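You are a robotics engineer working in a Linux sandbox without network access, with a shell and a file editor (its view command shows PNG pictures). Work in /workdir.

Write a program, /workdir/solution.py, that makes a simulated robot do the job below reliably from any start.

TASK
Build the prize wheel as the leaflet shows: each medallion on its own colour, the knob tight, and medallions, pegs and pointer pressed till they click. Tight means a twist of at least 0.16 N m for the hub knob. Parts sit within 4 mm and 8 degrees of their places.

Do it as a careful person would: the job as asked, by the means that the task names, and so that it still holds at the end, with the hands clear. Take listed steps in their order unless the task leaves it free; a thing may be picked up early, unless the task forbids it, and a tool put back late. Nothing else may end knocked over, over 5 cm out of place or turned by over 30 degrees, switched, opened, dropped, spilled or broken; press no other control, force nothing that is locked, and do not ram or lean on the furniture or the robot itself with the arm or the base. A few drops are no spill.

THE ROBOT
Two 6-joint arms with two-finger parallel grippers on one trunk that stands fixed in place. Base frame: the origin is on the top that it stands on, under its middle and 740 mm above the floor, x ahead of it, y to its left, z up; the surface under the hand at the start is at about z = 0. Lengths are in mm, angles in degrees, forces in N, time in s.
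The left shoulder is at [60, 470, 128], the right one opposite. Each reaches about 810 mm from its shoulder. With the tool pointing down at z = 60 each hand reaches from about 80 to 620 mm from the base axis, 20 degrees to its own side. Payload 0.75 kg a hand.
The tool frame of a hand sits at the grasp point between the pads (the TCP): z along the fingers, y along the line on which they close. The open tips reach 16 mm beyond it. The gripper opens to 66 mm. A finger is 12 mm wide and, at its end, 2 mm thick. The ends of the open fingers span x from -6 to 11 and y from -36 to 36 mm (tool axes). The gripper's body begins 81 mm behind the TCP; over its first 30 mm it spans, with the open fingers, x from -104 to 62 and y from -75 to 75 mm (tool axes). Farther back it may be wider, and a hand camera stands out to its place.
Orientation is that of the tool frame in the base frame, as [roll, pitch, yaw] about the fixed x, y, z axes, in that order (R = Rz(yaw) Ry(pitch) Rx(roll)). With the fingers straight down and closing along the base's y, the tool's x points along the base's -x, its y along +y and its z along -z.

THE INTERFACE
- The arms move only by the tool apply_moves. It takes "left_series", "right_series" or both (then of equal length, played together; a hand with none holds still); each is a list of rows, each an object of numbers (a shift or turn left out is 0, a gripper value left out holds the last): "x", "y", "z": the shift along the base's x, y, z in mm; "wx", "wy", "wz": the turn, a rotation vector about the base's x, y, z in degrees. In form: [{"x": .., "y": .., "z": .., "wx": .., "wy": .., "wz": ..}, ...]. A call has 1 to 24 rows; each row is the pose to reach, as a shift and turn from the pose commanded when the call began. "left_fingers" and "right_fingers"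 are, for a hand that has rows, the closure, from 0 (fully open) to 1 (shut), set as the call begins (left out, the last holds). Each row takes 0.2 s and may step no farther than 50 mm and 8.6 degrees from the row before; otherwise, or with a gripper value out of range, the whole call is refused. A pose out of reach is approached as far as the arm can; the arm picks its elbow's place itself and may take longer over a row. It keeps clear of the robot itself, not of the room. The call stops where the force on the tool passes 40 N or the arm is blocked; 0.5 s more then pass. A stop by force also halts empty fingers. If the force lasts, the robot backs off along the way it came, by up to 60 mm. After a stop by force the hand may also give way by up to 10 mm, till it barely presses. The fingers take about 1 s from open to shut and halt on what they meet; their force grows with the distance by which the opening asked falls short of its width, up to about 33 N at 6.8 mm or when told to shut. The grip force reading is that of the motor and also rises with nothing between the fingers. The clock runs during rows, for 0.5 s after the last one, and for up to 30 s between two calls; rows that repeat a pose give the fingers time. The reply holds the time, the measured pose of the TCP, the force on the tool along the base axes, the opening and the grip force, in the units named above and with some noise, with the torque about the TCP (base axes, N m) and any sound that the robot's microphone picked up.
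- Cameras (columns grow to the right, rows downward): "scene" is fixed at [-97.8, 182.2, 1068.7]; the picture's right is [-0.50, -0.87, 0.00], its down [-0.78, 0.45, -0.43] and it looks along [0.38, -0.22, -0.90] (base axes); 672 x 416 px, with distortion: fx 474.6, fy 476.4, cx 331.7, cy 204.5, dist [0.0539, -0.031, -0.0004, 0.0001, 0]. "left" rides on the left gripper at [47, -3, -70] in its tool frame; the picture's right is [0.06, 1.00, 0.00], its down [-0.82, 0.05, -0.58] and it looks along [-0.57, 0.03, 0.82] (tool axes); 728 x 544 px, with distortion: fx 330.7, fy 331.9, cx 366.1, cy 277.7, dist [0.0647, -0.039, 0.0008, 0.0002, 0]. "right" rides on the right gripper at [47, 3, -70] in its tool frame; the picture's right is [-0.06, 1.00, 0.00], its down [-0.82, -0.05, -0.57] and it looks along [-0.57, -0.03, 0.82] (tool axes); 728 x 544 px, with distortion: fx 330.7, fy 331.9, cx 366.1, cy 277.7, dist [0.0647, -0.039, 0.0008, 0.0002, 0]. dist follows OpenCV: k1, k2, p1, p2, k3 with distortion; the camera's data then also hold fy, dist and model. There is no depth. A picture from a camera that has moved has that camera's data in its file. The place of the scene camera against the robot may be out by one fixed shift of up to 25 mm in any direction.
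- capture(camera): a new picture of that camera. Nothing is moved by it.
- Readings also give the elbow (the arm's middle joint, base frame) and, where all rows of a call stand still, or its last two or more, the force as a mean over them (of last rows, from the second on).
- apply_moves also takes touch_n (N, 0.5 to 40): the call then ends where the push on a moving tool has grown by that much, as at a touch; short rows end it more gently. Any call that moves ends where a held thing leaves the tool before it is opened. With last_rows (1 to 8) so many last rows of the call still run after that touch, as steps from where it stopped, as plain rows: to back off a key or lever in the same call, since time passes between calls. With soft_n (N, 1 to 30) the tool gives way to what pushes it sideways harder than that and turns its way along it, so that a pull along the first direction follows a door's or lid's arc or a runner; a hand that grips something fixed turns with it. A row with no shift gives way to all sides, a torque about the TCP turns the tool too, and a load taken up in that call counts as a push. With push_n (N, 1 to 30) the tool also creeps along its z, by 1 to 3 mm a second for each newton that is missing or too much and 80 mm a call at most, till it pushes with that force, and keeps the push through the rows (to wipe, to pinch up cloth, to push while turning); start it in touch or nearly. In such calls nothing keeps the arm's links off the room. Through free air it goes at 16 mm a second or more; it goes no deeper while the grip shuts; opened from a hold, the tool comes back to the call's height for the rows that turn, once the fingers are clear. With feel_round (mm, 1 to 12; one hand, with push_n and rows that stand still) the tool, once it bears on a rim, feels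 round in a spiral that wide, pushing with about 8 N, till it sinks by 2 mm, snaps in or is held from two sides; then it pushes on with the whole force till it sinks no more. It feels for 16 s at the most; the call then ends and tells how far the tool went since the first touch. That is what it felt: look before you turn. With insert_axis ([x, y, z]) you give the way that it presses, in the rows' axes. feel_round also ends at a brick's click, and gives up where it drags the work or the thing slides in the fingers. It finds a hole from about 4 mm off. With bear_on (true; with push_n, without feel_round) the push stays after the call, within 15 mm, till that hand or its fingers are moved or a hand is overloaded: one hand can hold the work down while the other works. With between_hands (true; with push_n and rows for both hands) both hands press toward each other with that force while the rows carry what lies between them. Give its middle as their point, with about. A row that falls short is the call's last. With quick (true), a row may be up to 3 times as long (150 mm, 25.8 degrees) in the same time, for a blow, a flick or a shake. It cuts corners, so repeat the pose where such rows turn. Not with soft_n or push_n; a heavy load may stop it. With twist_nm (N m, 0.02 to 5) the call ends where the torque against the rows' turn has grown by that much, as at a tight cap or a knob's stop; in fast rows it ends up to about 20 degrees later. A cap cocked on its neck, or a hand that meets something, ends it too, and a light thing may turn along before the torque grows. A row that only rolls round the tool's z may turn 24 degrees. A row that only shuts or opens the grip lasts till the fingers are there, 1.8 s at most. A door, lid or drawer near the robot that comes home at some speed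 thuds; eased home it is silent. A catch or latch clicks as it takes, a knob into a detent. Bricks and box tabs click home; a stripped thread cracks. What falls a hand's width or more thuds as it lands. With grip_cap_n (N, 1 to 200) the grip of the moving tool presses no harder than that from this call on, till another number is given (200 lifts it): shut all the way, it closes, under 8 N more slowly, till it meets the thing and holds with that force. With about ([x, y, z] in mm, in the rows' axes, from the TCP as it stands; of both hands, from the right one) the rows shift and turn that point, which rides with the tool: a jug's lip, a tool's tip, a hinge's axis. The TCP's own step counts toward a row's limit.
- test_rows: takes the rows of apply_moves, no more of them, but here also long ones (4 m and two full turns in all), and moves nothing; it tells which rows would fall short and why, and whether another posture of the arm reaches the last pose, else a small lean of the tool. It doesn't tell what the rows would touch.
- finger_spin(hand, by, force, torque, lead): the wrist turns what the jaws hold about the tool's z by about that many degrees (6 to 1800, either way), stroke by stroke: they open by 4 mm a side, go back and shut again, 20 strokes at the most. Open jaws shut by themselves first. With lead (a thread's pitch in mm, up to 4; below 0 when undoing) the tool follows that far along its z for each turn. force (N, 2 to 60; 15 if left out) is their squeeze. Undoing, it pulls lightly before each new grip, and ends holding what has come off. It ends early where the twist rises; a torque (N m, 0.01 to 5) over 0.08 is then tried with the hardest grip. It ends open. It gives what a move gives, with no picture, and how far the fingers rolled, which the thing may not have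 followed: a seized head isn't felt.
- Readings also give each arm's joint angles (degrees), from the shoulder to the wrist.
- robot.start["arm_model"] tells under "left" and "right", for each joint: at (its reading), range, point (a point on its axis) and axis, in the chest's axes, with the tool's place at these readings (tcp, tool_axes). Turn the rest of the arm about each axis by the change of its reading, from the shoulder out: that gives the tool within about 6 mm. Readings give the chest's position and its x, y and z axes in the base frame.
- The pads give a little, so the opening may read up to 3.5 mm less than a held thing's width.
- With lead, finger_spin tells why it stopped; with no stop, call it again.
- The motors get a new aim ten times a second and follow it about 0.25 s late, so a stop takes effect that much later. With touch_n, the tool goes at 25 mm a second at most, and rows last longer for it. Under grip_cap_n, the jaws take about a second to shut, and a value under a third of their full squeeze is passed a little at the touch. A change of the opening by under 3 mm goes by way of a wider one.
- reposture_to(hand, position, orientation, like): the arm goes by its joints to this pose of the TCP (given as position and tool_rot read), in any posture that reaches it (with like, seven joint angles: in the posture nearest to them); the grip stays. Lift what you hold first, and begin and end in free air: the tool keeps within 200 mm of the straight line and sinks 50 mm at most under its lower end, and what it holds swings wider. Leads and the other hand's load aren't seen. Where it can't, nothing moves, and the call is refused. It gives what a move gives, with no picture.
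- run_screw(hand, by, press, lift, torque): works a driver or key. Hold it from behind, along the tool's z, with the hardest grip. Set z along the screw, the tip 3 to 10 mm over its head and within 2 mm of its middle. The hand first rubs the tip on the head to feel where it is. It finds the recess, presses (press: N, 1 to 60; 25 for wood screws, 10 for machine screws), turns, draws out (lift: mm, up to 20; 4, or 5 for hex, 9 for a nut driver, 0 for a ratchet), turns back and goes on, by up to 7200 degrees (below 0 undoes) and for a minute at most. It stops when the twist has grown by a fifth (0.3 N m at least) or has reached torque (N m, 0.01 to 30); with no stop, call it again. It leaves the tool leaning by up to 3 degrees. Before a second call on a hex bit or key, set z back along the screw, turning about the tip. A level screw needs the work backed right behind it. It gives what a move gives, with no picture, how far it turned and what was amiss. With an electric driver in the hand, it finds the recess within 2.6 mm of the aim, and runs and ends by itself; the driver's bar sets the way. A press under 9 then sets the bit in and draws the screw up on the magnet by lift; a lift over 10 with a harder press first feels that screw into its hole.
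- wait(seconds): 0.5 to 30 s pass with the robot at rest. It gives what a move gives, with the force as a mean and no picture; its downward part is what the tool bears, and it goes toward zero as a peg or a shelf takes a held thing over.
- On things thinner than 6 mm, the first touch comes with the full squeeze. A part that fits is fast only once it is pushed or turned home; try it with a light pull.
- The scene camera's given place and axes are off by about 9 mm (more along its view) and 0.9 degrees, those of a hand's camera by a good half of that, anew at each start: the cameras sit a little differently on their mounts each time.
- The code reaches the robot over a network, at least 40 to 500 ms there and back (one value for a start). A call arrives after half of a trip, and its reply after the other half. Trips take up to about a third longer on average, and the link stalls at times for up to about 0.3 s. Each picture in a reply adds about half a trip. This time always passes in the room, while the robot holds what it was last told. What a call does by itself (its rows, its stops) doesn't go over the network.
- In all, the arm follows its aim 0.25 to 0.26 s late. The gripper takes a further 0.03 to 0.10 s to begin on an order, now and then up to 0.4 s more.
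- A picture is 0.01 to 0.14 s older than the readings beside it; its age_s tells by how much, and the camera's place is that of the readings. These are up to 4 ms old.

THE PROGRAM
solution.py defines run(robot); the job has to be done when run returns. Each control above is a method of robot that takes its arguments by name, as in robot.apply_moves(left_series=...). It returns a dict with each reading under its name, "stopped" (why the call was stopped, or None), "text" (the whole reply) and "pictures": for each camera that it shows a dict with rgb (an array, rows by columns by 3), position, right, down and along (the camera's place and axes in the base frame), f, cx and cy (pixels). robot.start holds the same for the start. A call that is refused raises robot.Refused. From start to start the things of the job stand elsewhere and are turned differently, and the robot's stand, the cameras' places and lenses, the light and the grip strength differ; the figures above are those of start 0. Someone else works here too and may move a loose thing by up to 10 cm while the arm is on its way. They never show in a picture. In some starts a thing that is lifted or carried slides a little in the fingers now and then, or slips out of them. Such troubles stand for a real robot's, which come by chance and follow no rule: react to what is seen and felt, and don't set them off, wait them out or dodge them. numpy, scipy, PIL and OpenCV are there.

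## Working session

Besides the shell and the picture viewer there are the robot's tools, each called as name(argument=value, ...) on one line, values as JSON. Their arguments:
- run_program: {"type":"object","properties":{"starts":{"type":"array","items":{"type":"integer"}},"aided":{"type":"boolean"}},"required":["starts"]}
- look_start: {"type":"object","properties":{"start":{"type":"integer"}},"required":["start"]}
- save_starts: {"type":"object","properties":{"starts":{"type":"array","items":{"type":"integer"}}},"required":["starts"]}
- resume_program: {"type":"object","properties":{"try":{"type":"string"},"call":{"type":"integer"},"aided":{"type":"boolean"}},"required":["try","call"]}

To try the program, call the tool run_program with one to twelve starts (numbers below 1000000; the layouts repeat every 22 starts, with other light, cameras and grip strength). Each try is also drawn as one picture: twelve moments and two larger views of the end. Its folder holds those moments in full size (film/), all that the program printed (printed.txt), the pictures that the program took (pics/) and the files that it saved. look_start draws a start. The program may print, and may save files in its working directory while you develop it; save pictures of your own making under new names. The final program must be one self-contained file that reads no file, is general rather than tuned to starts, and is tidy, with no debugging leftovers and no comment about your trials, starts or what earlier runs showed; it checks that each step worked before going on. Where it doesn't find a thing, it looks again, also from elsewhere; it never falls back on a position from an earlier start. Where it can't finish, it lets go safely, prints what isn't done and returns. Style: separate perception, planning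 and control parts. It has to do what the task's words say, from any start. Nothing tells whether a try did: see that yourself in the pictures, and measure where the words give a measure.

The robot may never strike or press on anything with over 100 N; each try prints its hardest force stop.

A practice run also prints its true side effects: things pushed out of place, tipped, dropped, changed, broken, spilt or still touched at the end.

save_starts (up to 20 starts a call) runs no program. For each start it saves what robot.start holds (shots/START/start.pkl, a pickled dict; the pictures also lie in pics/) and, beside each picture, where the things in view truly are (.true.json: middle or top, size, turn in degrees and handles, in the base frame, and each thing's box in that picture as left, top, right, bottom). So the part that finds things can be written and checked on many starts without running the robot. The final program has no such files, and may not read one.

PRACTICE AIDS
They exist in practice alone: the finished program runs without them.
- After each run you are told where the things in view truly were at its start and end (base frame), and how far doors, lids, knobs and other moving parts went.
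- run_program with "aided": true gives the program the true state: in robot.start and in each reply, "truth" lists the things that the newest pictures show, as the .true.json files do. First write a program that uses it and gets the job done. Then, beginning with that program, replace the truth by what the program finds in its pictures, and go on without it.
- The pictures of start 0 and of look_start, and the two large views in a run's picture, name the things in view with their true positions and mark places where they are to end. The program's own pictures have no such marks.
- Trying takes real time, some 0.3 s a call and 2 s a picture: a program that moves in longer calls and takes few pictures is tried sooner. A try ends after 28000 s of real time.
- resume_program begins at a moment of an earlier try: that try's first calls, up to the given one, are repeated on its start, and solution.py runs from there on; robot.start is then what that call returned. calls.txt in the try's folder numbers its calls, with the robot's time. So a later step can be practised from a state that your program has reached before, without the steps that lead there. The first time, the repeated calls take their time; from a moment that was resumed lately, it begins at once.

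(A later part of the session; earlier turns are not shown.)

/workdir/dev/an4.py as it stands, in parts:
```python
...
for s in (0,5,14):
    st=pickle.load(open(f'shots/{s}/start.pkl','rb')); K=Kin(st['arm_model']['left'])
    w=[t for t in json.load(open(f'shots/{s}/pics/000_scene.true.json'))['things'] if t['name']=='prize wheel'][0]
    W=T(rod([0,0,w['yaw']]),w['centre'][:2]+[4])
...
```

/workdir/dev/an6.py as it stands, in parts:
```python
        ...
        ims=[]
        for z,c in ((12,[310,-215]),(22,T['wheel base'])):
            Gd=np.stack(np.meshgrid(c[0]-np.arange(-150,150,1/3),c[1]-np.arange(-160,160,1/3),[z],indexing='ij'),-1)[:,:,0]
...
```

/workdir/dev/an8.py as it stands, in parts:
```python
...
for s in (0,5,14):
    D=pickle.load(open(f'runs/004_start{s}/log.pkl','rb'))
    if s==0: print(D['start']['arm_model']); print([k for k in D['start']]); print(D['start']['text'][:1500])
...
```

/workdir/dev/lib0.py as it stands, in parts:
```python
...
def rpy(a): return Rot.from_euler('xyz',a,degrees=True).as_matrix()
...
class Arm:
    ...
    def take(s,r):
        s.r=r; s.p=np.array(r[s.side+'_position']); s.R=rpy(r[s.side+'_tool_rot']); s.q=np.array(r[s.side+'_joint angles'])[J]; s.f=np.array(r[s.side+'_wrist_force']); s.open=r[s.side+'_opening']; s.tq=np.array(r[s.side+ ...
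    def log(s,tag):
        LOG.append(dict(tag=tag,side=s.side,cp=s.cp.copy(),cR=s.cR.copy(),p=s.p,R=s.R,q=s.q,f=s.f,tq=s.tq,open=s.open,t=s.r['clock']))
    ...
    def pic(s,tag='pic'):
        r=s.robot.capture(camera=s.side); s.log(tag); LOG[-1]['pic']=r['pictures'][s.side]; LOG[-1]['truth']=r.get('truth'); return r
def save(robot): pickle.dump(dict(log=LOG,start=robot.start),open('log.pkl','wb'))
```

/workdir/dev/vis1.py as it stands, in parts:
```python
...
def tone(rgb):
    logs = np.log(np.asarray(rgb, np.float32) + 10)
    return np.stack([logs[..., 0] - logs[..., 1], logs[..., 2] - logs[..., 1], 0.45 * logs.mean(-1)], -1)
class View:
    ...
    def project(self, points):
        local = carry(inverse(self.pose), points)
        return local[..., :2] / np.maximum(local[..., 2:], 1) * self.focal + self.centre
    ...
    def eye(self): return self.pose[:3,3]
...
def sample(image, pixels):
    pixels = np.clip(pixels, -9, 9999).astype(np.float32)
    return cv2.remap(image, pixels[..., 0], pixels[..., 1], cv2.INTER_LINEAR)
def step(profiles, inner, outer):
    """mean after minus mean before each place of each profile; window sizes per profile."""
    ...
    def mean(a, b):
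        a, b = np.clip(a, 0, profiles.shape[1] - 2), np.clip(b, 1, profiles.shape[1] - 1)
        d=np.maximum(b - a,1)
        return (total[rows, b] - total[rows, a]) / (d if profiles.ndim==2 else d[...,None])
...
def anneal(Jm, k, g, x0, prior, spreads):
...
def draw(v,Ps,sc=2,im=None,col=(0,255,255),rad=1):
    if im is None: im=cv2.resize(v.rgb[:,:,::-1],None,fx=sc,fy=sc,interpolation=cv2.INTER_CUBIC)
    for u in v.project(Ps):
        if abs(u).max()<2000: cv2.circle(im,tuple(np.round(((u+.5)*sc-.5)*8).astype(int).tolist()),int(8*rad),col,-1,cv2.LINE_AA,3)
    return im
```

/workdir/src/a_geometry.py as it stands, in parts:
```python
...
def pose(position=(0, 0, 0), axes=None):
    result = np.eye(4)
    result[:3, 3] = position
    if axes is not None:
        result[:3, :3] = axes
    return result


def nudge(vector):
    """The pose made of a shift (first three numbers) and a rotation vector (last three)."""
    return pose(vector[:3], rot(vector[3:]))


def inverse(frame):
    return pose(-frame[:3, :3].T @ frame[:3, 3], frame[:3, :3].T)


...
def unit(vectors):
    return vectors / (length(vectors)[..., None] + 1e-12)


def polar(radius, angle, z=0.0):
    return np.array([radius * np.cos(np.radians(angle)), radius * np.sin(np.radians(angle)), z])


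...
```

View /workdir/out/a.png

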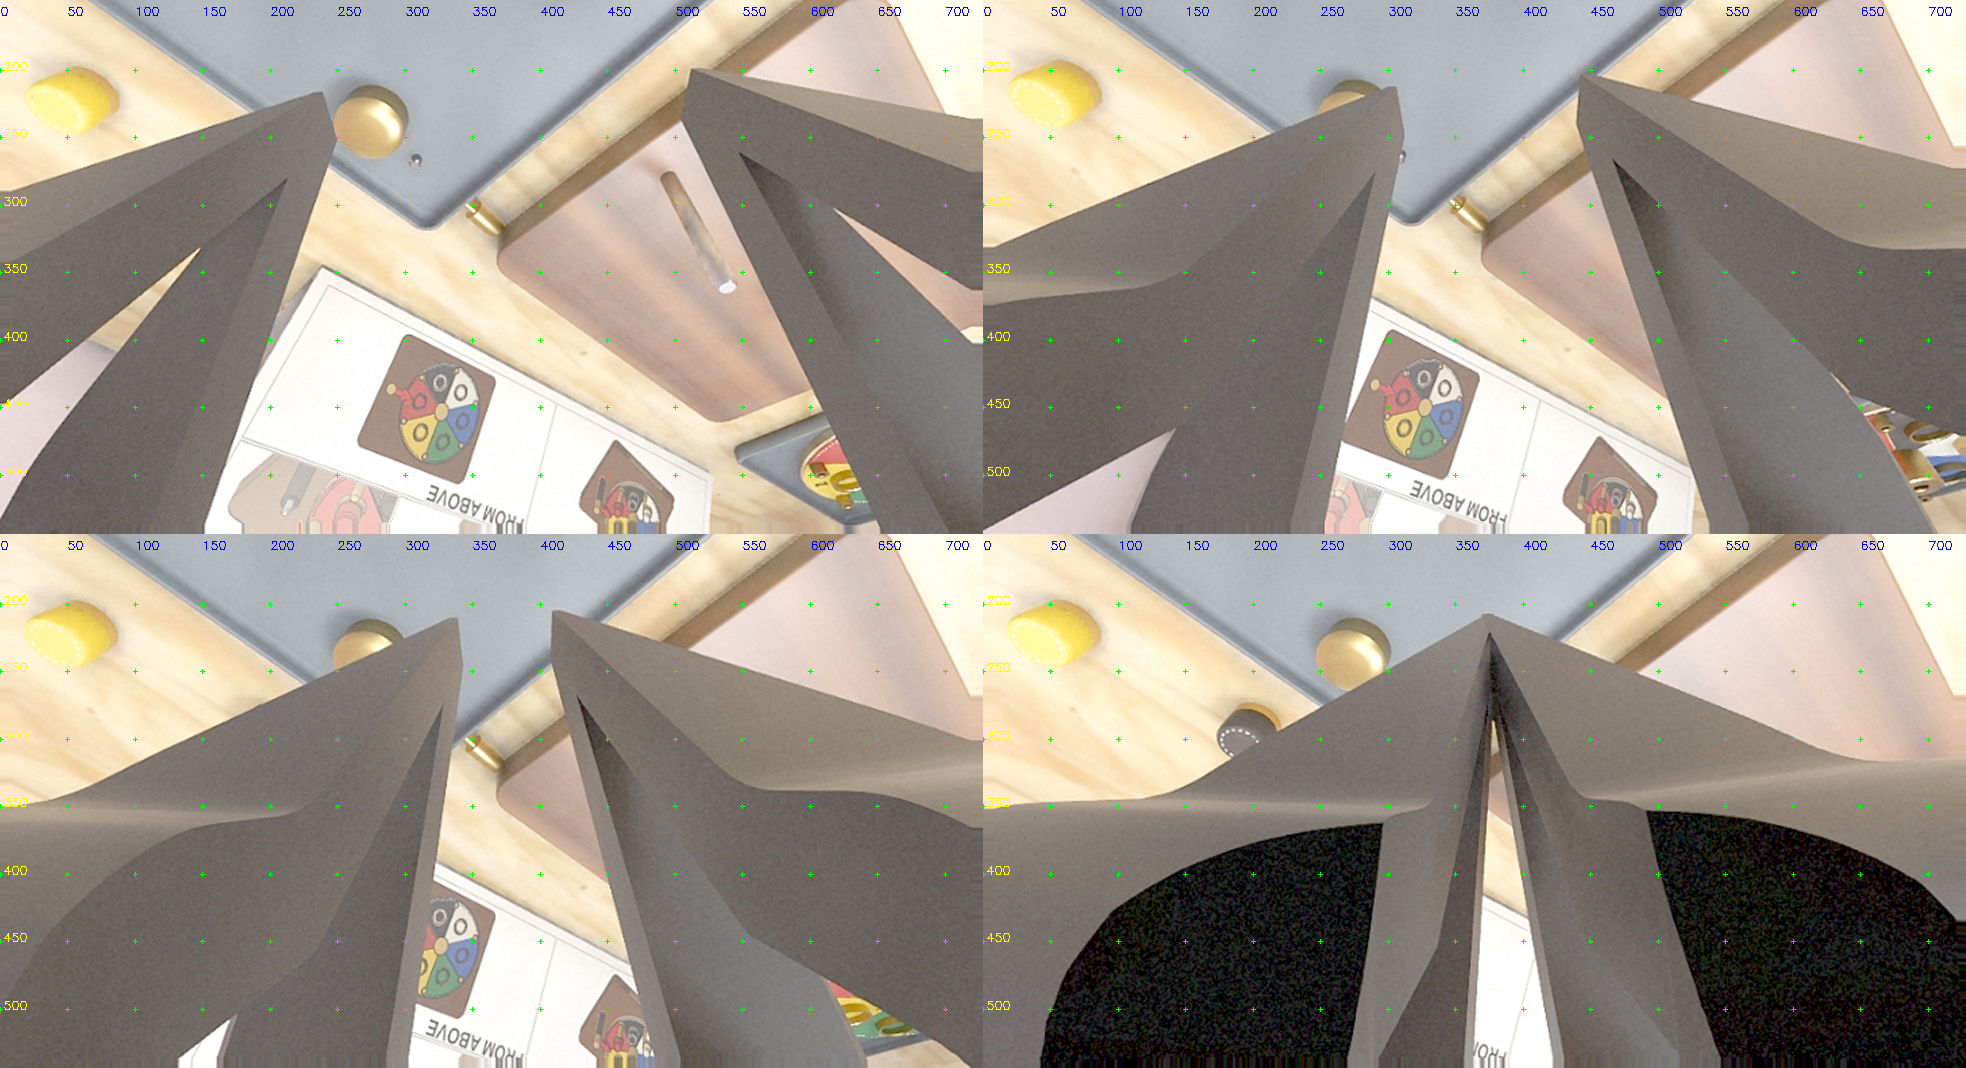

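```bash
cd /workdir && export OMP_NUM_THREADS=1 OPENBLAS_NUM_THREADS=1 && cat > dev/an9.py <<'E'
import sys; sys.path.insert(0,'dev')
import lib0
from vis1 import *
from scipy.optimize import least_squares
def lines(g,op):
    g=g.reshape(5,3); P=[];T=[]
    for s in (1,-1):
        Q=(g+[0,op/2,0])*[1,s,1]
        for a,b,n in ((0,1,10),(1,2,20),(3,4,20)):
            P.append(Q[a]+np.linspace(.08,.92,n)[:,None]*(Q[b]-Q[a])); T.append(np.tile(unit(Q[b]-Q[a]),(n,1)))
    return np.vstack(P),np.vstack(T)
def ev(v,P,T,reach):
    uv=v.project(P); t=unit(v.project(P+.1*T)-uv); n=t[:,::-1]*[1,-1]
    sg=np.tile(np.r_[np.ones(30),-np.ones(20)],2)*np.repeat([1,-1],50); n=-n*sg[:,None]
    k=np.arange(-2*reach-4,2*reach+5)/2; G=uv[:,None]+n[:,None]*k[None,:,None]
    pr=sum(sample(v.rgb,G+t[:,None]*d).astype(np.float32) for d in (-1,0,1))/3
    sh=np.maximum(step(pr.mean(-1),2,2),0); 
    dark=np.roll(pr.max(-1),5,1)<75
    g=(sh/(maximum_filter(sh,(1,7))+6))**2*maximum_filter(dark,(1,7))*(sample(v.clear,G)>0)
    return uv,n,k[4:-4],g[:,4:-4]
GR=[]
for s in (5,0,14):
    D=pickle.load(open(f'runs/004_start{s}/log.pkl','rb'))
    for side in ('right','left'):
        L=[l for l in D['log'] if l['tag']=='fing' and l['side']==side]
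        GR.append(dict(n=(s,side),X0=inverse(pose(L[0]['p'],L[0]['R']))@View(L[0]['pic']).pose,V=[(View(l['pic']),l['open']) for l in L if l['open']>5],x=np.zeros(6)))
G0=GR[0]; cl={65.9:[[(238,216),(249,253),(152,544),(232,217),(10,290)],[(512,199),(505,237),(655,544),(519,199),(700,235)]],32.9:[[(305,212),(311,248),(248,544),(299,213),(15,330)],[(442,203),(439,240),(566,544),(449,203),(700,271)]],17.0:[[(338,210),(343,247),(303,544),(332,211),(70,337)],[(410,205),(409,241),(504,544),(416,205),(700,298)]]}
def res(p):
    r=[]
    for v,op in G0['V']:
        if op in cl:
            v.pose=G0['X0']@nudge(p[15:])
            for s,c in zip((-1,1),cl[op]):
                e=v.project((p[:15].reshape(5,3)+[0,op/2,0])*[1,s,1])-c; c=np.array(c,float)
                r+=[*e[0],*e[1],*e[3],e[2]@(unit(c[2]-c[1])[::-1]*[1,-1]),e[4]@(unit(c[4]-c[3])[::-1]*[1,-1])]
    return np.r_[r,p[15:]/[5,5,5,.5,.5,.5],p[8]+35,p[14]+15]
o=least_squares(res,np.r_[6,0,16,-6,0,16,-15,3,-35,6,2,16,12,20,-15,np.zeros(6)]); g=o.x[:15]; print(g.reshape(5,3),o.x[15:],o.fun.std()); G0['x']=o.x[15:]
for s in range(22):
    st=pickle.load(open(f'shots/{s}/start.pkl','rb'))
    for side in ('right','left'):
        v=View(st['pictures'][side]); GR.append(dict(n=(s,side),X0=inverse(pose(st[side+'_position'],lib0.rpy(st[side+'_tool_rot'])))@v.pose,V=[(v,st[side+'_opening'])],x=np.zeros(6)))
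def align(G,reaches):
    for reach in reaches:
        Js=[];Es=[];G['obs']=[]
        for v,op in G['V']:
            P,T=lines(g,op); v.pose=G['X0']@nudge(G['x']); uv,n,k,e=ev(v,P,T,reach); Jm=[]
            for d in np.eye(6)*.01:
                v.pose=G['X0']@nudge(G['x']+d); Jm.append(((v.project(P)-uv)*n).sum(1)/.01)
            Js.append(np.array(Jm).T);Es.append(e);G['obs'].append([uv,n])
        x,w,aim=anneal(np.vstack(Js),k,np.vstack(Es),G['x'],1/np.array([8,8,8,.5,.5,.5])**2/(1 if reach>5 else 10),np.array([.6,.4,.28])*reach); G['x']=G['x']+x
        for i,ob in enumerate(G['obs']): ob[0]=ob[0]+ob[1]*aim[i*100:i*100+100,None]; ob.append(w[i*100:i*100+100])
        G['w']=w.mean(); G['rms']=np.sqrt((w*(np.vstack(Js)@x-aim)**2).sum()/w.sum())
for it in range(3):
    for G in GR: align(G,[60,40,20,10,5,3])
    U=[G for G in GR if G['w']>.6]
    def res(p):
        r=[]
        for i,G in enumerate(U):
            x=p[15+6*i:21+6*i]
            for (v,op),(uv,n,w) in zip(G['V'],G['obs']):
                v.pose=G['X0']@nudge(x); r.append(((v.project(lines(p[:15],op)[0])-uv)*n).sum(1)*w)
            r.append(x/[5,5,5,.5,.5,.5])
        return np.r_[np.concatenate(r),p[8]+35,p[14]+15,p[11]-p[2]]
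    p=np.r_[g,np.concatenate([G['x'] for G in U])]
    for _ in range(2):
        r=res(p); Jm=np.array([(res(p+d)-r)/.01 for d in np.eye(len(p))*.01]).T; w=1/np.sqrt(1+(r/1.5)**2); p=p-np.linalg.lstsq(Jm*w[:,None],r*w,rcond=None)[0]
    g=p[:15]
    for i,G in enumerate(U): G['x']=p[15+6*i:21+6*i]
    print(len(U),g.reshape(5,3))
for G in GR: print(G['n'],G['x'],round(G['w'],2),round(G['rms'],2))
print(np.std([G['x'] for G in U],0))
E
time python3 dev/an9.py
```

```text
[[ 13.9    0.2  -14.22]
 [  4.08   0.04 -14.84]
 [ -4.41   2.93 -34.25]
 [ 13.95   1.63 -14.66]
 [ 13.98   1.88 -14.98]] [ -4.18  11.3  -15.61  -0.1    0.87   0.59] 0.8651226312646645
50 [[ 15.78   0.12  11.46]
 [  1.6   -0.05  11.01]
 [-17.71   6.11 -34.46]
 [ 11.21   2.76  10.77]
 [ 13.48  20.91 -14.53]]
44 [[ 47.92   0.58  17.18]
 [ -0.32  -0.13  15.14]
 [-19.73   5.65 -34.79]
 [  9.1    1.05  17.16]
 [ 14.01  19.04 -14.95]]
40 [[-36.25  -0.8   14.12]
 [ -1.21  -0.09  15.82]
 [-20.02   5.3  -34.87]
 [  8.91   3.11  14.04]
 [ 14.42  16.73 -15.08]]
(5, 'right') [-3.03 -1.8  11.02  0.    0.4   0.16] 0.58 0.43
(5, 'left') [ 0.8  -0.76 -1.67 -0.08  0.2  -0.45] 0.69 0.4
(0, 'right') [ 0.38 -1.48 13.45  0.27 -0.75 -0.18] 0.66 0.42
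(0, 'left') [ 1.31  3.81 -0.7  -0.02  0.11 -0.16] 0.66 0.42
(14, 'right') [ 4.9  -1.46 -5.63  0.35 -0.26  0.47] 0.69 0.33
(14, 'left') [-3.78 -1.33 -6.87 -0.33  0.24  0.03] 0.72 0.38
(0, 'right') [-0.19 -1.11 13.55  0.2  -0.67 -0.2 ] 0.61 0.29
(0, 'left') [ 0.77  3.83 -0.18 -0.04  0.13 -0.18] 0.74 0.28
(1, 'right') [-6.39  1.96 -6.2   0.21  1.92 -1.47] 0.57 0.35
(1, 'left') [-3.45 -0.4   0.39 -0.15  0.43  0.3 ] 0.46 0.39
(2, 'right') [-1.04 -3.63 -1.77  0.28 -0.53  0.19] 0.73 0.13
(2, 'left') [ 1.34  3.27 -0.24 -0.15  0.93  0.38] 0.7 0.16
(3, 'right') [-1.12 -2.74  9.99  0.07 -0.35 -0.2 ] 0.74 0.18
(3, 'left') [-1.24  0.81 15.48 -0.18  0.08 -0.11] 0.54 0.47
(4, 'right') [ 4.58  8.16 -0.29  0.09 -0.04  0.15] 0.67 0.31
(4, 'left') [ 1.69 -2.99  0.56  0.08  0.2   0.47] 0.73 0.16
(5, 'right') [-4.03 -5.59 15.86  0.01  0.48  0.15] 0.48 0.41
(5, 'left') [ 1.04 -0.33 -1.66 -0.06  0.18 -0.45] 0.73 0.2
(6, 'right') [ 1.81 -0.97 -5.82 -0.1  -0.66  0.3 ] 0.72 0.13
(6, 'left') [-0.64  4.21  8.69  0.1   0.76 -0.07] 0.69 0.36
(7, 'right') [ 1.59 -3.1  -5.84 -0.42 -0.31  0.53] 0.72 0.12
(7, 'left') [3.55 0.83 4.28 0.08 0.17 0.59] 0.71 0.26
(8, 'right') [-5.89  0.47  2.03  0.33 -0.36 -0.3 ] 0.63 0.25
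(8, 'left') [-0.43  1.77  3.84 -0.34  0.27  0.38] 0.71 0.25
(9, 'right') [-0.35 -1.59  5.06 -0.35  0.16  0.18] 0.72 0.18
(9, 'left') [-4.71  3.24  0.03  0.3   0.03 -0.28] 0.67 0.27
(10, 'right') [ 0.91 -6.05 -3.06 -0.48  0.19  0.36] 0.45 0.31
(10, 'left') [ 2.6   5.3  -3.58  0.07 -0.01  0.5 ] 0.71 0.19
(11, 'right') [ 1.66 -5.21  5.03  0.2  -0.09  0.05] 0.73 0.15
(11, 'left') [ 0.44 -2.43 11.75 -0.25  0.33  0.54] 0.69 0.19
(12, 'right') [-5.37  4.37 -0.55 -0.11  1.34 -0.43] 0.54 0.34
(12, 'left') [-3.2   1.   -3.34  0.27  0.07 -0.23] 0.58 0.25
(13, 'right') [ 2.28 -0.47  1.9  -0.08 -0.03  0.01] 0.73 0.21
(13, 'left') [ 1.83  0.43 -5.   -0.14  0.67 -0.27] 0.69 0.16
(14, 'right') [ 4.99 -2.06 -5.54  0.31 -0.14  0.55] 0.69 0.16
(14, 'left') [-3.8  -1.25 -6.74 -0.17  0.2   0.1 ] 0.73 0.15
(15, 'right') [ 2.6  -2.92 -1.45 -0.01 -0.63  0.18] 0.73 0.14
(15, 'left') [-3.41 -1.83 -9.11 -0.11  0.21 -0.02] 0.71 0.12
(16, 'right') [ 5.99  2.51 18.62  0.07  0.28 -0.4 ] 0.47 0.42
(16, 'left') [ 1.19  1.6   2.85 -0.3   0.07 -0.53] 0.8 0.21
(17, 'right') [ 2.96 -2.72 -3.47  0.06  0.2  -0.47] 0.49 0.17
(17, 'left') [ 4.89 -2.13 -0.1   0.35  0.37  0.48] 0.73 0.18
(18, 'right') [ 1.14  4.77  1.1  -0.4  -0.73  0.1 ] 0.73 0.28
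(18, 'left') [-1.82  4.   -1.18 -0.31  0.2  -0.04] 0.73 0.19
(19, 'right') [-0.32  1.16 -4.43  0.09 -0.19 -0.15] 0.67 0.18
(19, 'left') [ 6.14 -1.6   0.55 -0.36  0.32 -0.35] 0.7 0.18
(20, 'right') [ 1.1  -2.98 -3.11  0.29  0.14 -0.18] 0.71 0.14
(20, 'left') [-6.4   4.79 10.53  0.06  0.31 -0.1 ] 0.69 0.36
(21, 'right') [0.39 0.77 6.23 0.03 0.24 0.19] 0.71 0.24
(21, 'left') [-0.21  0.61 -5.94  0.04  0.25 -0.29] 0.74 0.15
[2.84 2.96 5.78 0.23 0.39 0.32]
real	0m22.187s
user	0m22.152s
sys	0m0.380s
```

```bash
cd /workdir && export OMP_NUM_THREADS=1 OPENBLAS_NUM_THREADS=1 && python3 - <<'E'
s=open('dev/an9.py').read()
s=s.replace("; G0['x']=o.x[15:]","; g=np.array([9.5,0,16,-1,0,16,-20,5.5,-35,9.5,1.5,16,14,19,-15])")
s=s.replace("p[11]-p[2]]","10*(p[11]-p[2]),10*(p[9]-p[0]),10*(p[5]-p[2]),10*(p[10]-1.5)]").replace("sg*[:,None]","")
s=s.replace("np.array([8,8,8,.5,.5,.5])**2/(1 if reach>5 else 10)","np.array([8,8,12,.5,.5,.5])**2/3").replace("x/[5,5,5,.5,.5,.5])\n","x/[3,3,6,.4,.4,.4])\n")
s+='''
ims=[]
for G in GR[:6]+sorted(GR,key=lambda G:G['w'])[:3]:
    v,op=G['V'][0]; v.pose=G['X0']@nudge(G['x']); ims.append(draw(v,lines(g,op)[0],sc=.9))
cv2.imwrite('out/a.png',np.vstack([np.hstack(ims[i:i+3]) for i in (0,3,6)]))
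'''
s=s.replace("for G in GR: print(","for G in GR[:12]: print(")
open('dev/an9.py','w').write(s)
E
python3 dev/an9.py
```

```text
[[ 13.9    0.2  -14.22]
 [  4.08   0.04 -14.84]
 [ -4.41   2.93 -34.25]
 [ 13.95   1.63 -14.66]
 [ 13.98   1.88 -14.98]] [ -4.18  11.3  -15.61  -0.1    0.87   0.59] 0.8651226312646645
47 [[  8.68  -0.03  16.11]
 [ -1.46  -0.07  16.08]
 [-20.07   5.23 -34.95]
 [  8.68   1.52  16.12]
 [ 14.38  16.55 -15.05]]
48 [[  8.67  -0.03  16.18]
 [ -1.33  -0.09  16.15]
 [-19.98   5.16 -35.01]
 [  8.67   1.53  16.19]
 [ 14.66  15.91 -15.01]]
48 [[  8.67  -0.04  16.19]
 [ -1.27  -0.1   16.16]
 [-19.96   5.14 -35.02]
 [  8.67   1.53  16.2 ]
 [ 14.74  15.71 -15.  ]]
(5, 'right') [-2.64 -1.66 12.49  0.04  0.2   0.31] 0.71 0.17
(5, 'left') [ 0.84 -0.78 -1.34 -0.05  0.18 -0.43] 0.81 0.19
(0, 'right') [ 0.32 -1.61 13.79  0.25 -0.71 -0.17] 0.81 0.14
(0, 'left') [ 1.35  3.56 -0.22 -0.08  0.07 -0.2 ] 0.78 0.16
(14, 'right') [ 4.82 -1.35 -5.39  0.42 -0.21  0.52] 0.82 0.13
(14, 'left') [-3.74 -1.13 -6.64 -0.21  0.22  0.02] 0.84 0.14
(0, 'right') [-0.22 -1.27 13.88  0.19 -0.65 -0.18] 0.77 0.12
(0, 'left') [ 0.8   3.59  0.23 -0.07  0.11 -0.2 ] 0.86 0.08
(1, 'right') [-1.73  3.56 -6.65  0.15 -0.29  0.18] 0.7 0.12
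(1, 'left') [-3.    3.85 -1.96  0.18  0.11  0.42] 0.68 0.14
(2, 'right') [-1.14 -3.69 -1.46  0.28 -0.48  0.18] 0.87 0.1
(2, 'left') [ 1.43  3.13  0.07 -0.15  0.89  0.4 ] 0.84 0.12
[2.92 2.89 6.34 0.2  0.34 0.31]
```

View /workdir/out/a.png

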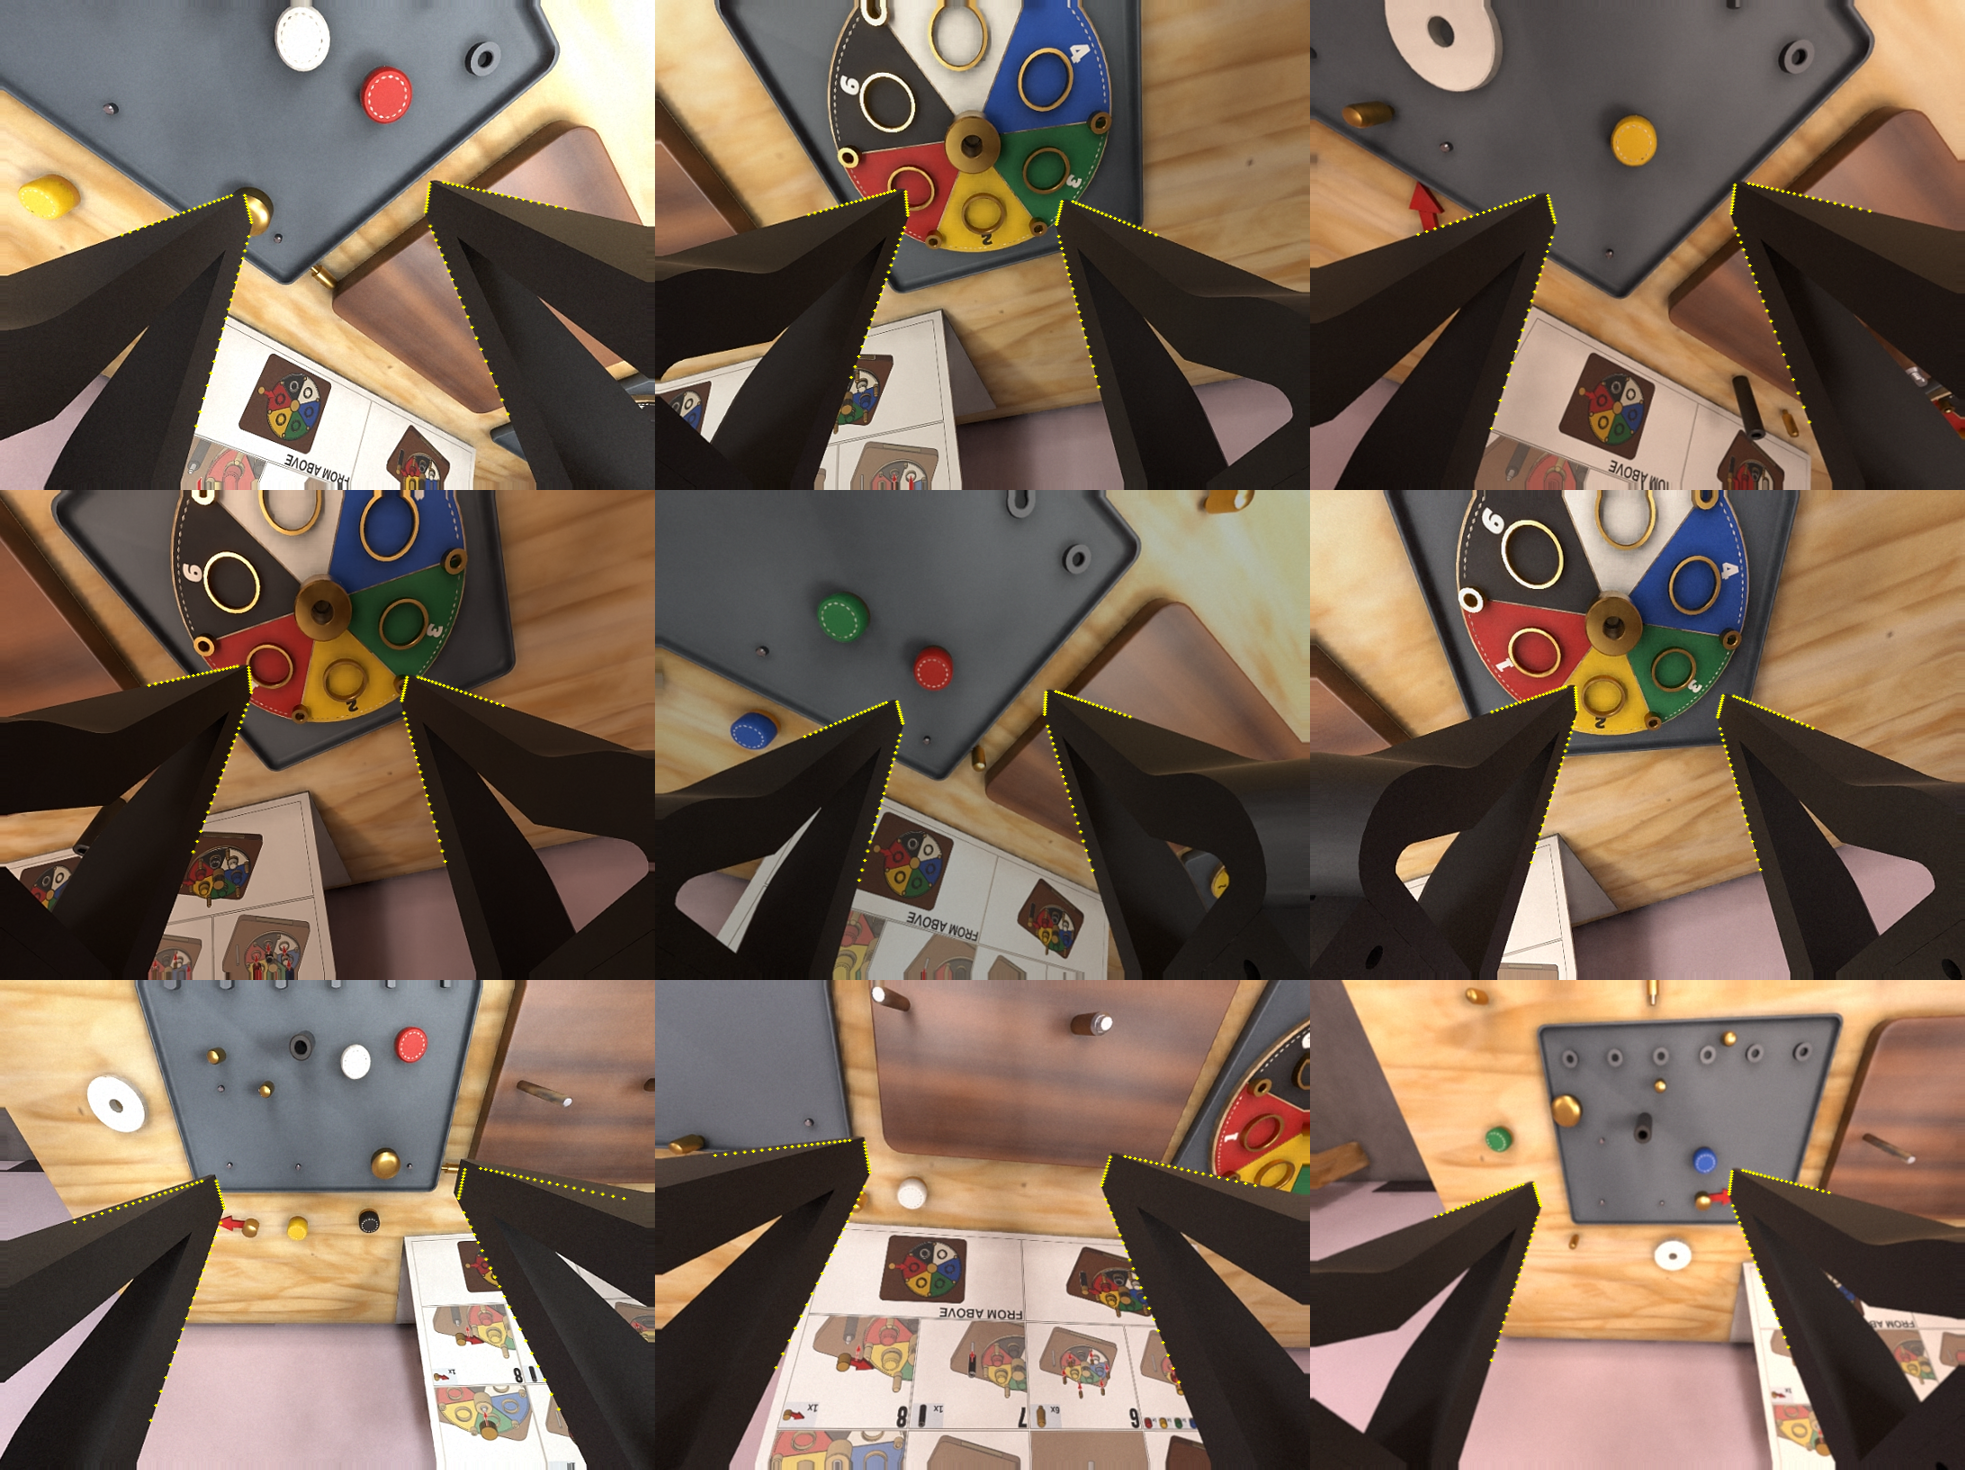

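```bash
cd /workdir && export OMP_NUM_THREADS=1 OPENBLAS_NUM_THREADS=1 && cat > dev/col2.py <<'E'
import sys,json; sys.path.insert(0,'dev')
from vis1 import *
A=[];ims=[]
for s in range(22):
    st=pickle.load(open(f'shots/{s}/start.pkl','rb')); T={}
    for c in ('scene','left','right'): T.update({t['name']:t for t in json.load(open(f'shots/{s}/pics/000_{c}.true.json'))['things']})
    b=np.r_[T['wheel base']['centre'][:2],0]; w=T['prize wheel']
    v=View(st['pictures']['scene']); t=tone(v.rgb)
    def at(c,hx,hy): return sample(t,v.project(c+np.stack(np.meshgrid(np.linspace(-hx,hx,40),np.linspace(-hy,hy,40),[0]),-1)[:,:,0])).reshape(-1,3)
    a=at([250,0,0],250,550); m=(a[:,0]+a[:,1]<-.03)&(a[:,1]<-.2); wood=np.median(a[m],0)
    r=[np.median(at(b+[0,0,22],80,100),0)-wood,np.median(at(b+[0,-303,4],90,120),0)-wood]+[np.median(at(np.r_[w['centre'][:2],12]+polar(55,w['yaw']+60*k),12,12),0)-wood for k in range(6)]
    A.append(r); print(s,b[:2],T['wheel base']['yaw'],wood,r[0],r[1],st['left_position'],st['right_position'],T['nylon bearing']['centre'])
    Gd=np.stack(np.meshgrid(np.arange(700,-200,-3.),np.arange(700,-700,-3.),[0],indexing='ij'),-1)[:,:,0]
    im=sample(v.rgb,v.project(Gd))[:,:,::-1].copy(); cv2.putText(im,str(s),(5,15),0,.5,(0,255,255)); ims.append(im)
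print(np.median(A,0))
ims+=[ims[0]*0]*2
cv2.imwrite('out/a.png',np.vstack([np.hstack(ims[i:i+4]) for i in range(0,24,4)]))
E
python3 dev/col2.py
```

```text
0 [358.  40.] -90.0 [ 0.24 -0.38  2.27] [ 0.11  0.15 -0.21] [-0.22  0.39 -0.19] [395.5, 468.5, 246.6] [275.4, -359.3, 254.6] [386.0, -299.0, 10.0]
1 [308.  90.] -90.0 [ 0.25 -0.37  2.31] [ 0.08  0.18 -0.22] [-0.22  0.38 -0.22] [334.4, 111.8, 214.5] [281.9, -213.2, 291.9] [103.0, -151.0, 6.0]
2 [266. -21.] -90.0 [ 0.21 -0.34  2.24] [ 0.07  0.18 -0.23] [-0.23  0.38 -0.13] [289.3, -8.5, 203.8] [298.1, -382.3, 281.0] [344.0, -530.0, 6.0]
3 [308.  90.] -90.0 [ 0.15 -0.3   2.41] [ 0.2   0.11 -0.21] [-0.13  0.35 -0.14] [350.0, 35.3, 213.3] [400.0, -382.4, 255.4] [104.0, -197.0, 6.0]
4 [358.  40.] -90.0 [ 0.2  -0.32  2.28] [ 0.11  0.15 -0.23] [-0.23  0.38 -0.2 ] [394.7, 471.9, 202.1] [260.6, -327.7, 334.7] [363.0, -352.0, 10.0]
5 [308.  90.] -90.0 [ 0.16 -0.32  2.36] [ 0.11  0.14 -0.22] [-0.2   0.36 -0.24] [340.1, 92.0, 214.7] [295.6, -194.2, 274.4] [328.0, -412.0, 6.0]
6 [368.  43.] -87.0 [ 0.25 -0.4   2.33] [ 0.18  0.08 -0.28] [-0.21  0.38 -0.24] [395.3, 468.5, 242.6] [312.8, -429.8, 248.6] [363.0, -352.0, 10.0]
7 [358.  40.] -90.0 [ 0.22 -0.39  2.26] [ 0.11  0.13 -0.19] [-0.22  0.38 -0.18] [395.8, 470.8, 261.7] [297.0, -360.7, 267.5] [529.0, -441.0, 6.0]
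8 [358.  90.] -90.0 [ 0.22 -0.33  2.32] [ 0.08  0.16 -0.2 ] [-0.21  0.37 -0.21] [394.5, 468.9, 201.6] [292.2, -437.1, 333.0] [131.0, -274.0, 6.0]
9 [358.  40.] -90.0 [ 0.18 -0.3   2.31] [ 0.13  0.12 -0.26] [-0.22  0.38 -0.2 ] [345.9, 67.5, 214.6] [343.1, -318.1, 275.2] [525.0, -264.0, 6.0]
10 [358.  40.] -90.0 [ 0.23 -0.34  2.29] [-0.04  0.24 -0.25] [-0.2   0.36 -0.21] [286.8, 16.1, 213.7] [301.5, -290.1, 279.7] [533.0, -263.0, 6.0]
11 [310.  89.] -89.0 [ 0.23 -0.35  2.27] [ 0.07  0.19 -0.2 ] [-0.23  0.38 -0.17] [395.6, 471.3, 263.6] [293.9, -436.2, 271.6] [364.0, -202.0, 10.0]
12 [358.  40.] -90.0 [ 0.23 -0.39  2.26] [ 0.1   0.16 -0.23] [-0.19  0.36 -0.23] [345.9, 68.8, 214.0] [365.0, -202.4, 216.0] [273.0, -453.0, 6.0]
13 [258.  90.] -90.0 [ 0.27 -0.41  2.25] [ 0.09  0.17 -0.17] [-0.22  0.39 -0.15] [396.5, 468.6, 284.4] [311.5, -351.8, 290.7] [31.0, -233.0, 6.0]
14 [358.  40.] -90.0 [ 0.16 -0.36  2.4 ] [ 0.15  0.12 -0.19] [-0.15  0.33 -0.17] [395.0, 468.4, 237.1] [254.4, -372.6, 243.7] [517.0, -359.0, 6.0]
15 [308.  90.] -90.0 [ 0.18 -0.31  2.25] [ 0.06  0.2  -0.18] [-0.23  0.38 -0.16] [395.6, 468.2, 240.1] [322.7, -349.5, 247.9] [467.0, -214.0, 6.0]
16 [308.  88.] -89.0 [ 0.28 -0.39  2.28] [ 0.05  0.2  -0.27] [-0.21  0.37 -0.2 ] [286.8, 22.0, 214.1] [344.0, -350.4, 237.6] [208.0, -393.0, 6.0]
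17 [358.  40.] -90.0 [ 0.25 -0.38  2.32] [ 0.13  0.12 -0.24] [-0.21  0.36 -0.18] [396.5, 468.7, 281.8] [382.6, -358.9, 288.4] [506.0, -298.0, 6.0]
18 [308.  90.] -90.0 [ 0.22 -0.31  2.23] [-0.04  0.26 -0.14] [-0.22  0.39 -0.16] [287.9, -8.9, 209.7] [363.5, -323.0, 283.8] [301.0, -273.0, 10.0]
19 [371.  99.] -90.0 [ 0.42 -0.59  2.29] [ 0.39  0.1  -0.29] [ 0.03  0.38 -0.23] [351.3, 26.3, 215.4] [335.5, -249.5, 269.1] [290.0, -387.0, 6.0]
20 [358.  90.] -90.0 [ 0.23 -0.36  2.27] [ 0.08  0.17 -0.2 ] [-0.21  0.37 -0.2 ] [396.2, 471.0, 270.3] [309.6, -281.7, 276.9] [458.0, -409.0, 6.0]
21 [213.  81.] -89.0 [ 0.22 -0.34  2.23] [ 0.15  0.09 -0.2 ] [-0.22  0.37 -0.07] [287.6, -7.9, 214.2] [334.4, -252.0, 267.4] [-25.0, -268.0, 6.0]
[[ 0.1   0.16 -0.22]
 [-0.21  0.38 -0.19]
 [ 0.73  0.21 -0.36]
 [ 0.06 -0.31 -0.25]
 [-0.44 -0.15 -0.43]
 [-0.18  0.35 -0.37]
 [-0.13  0.26 -0.09]
 [-0.05  0.22 -0.45]]
```

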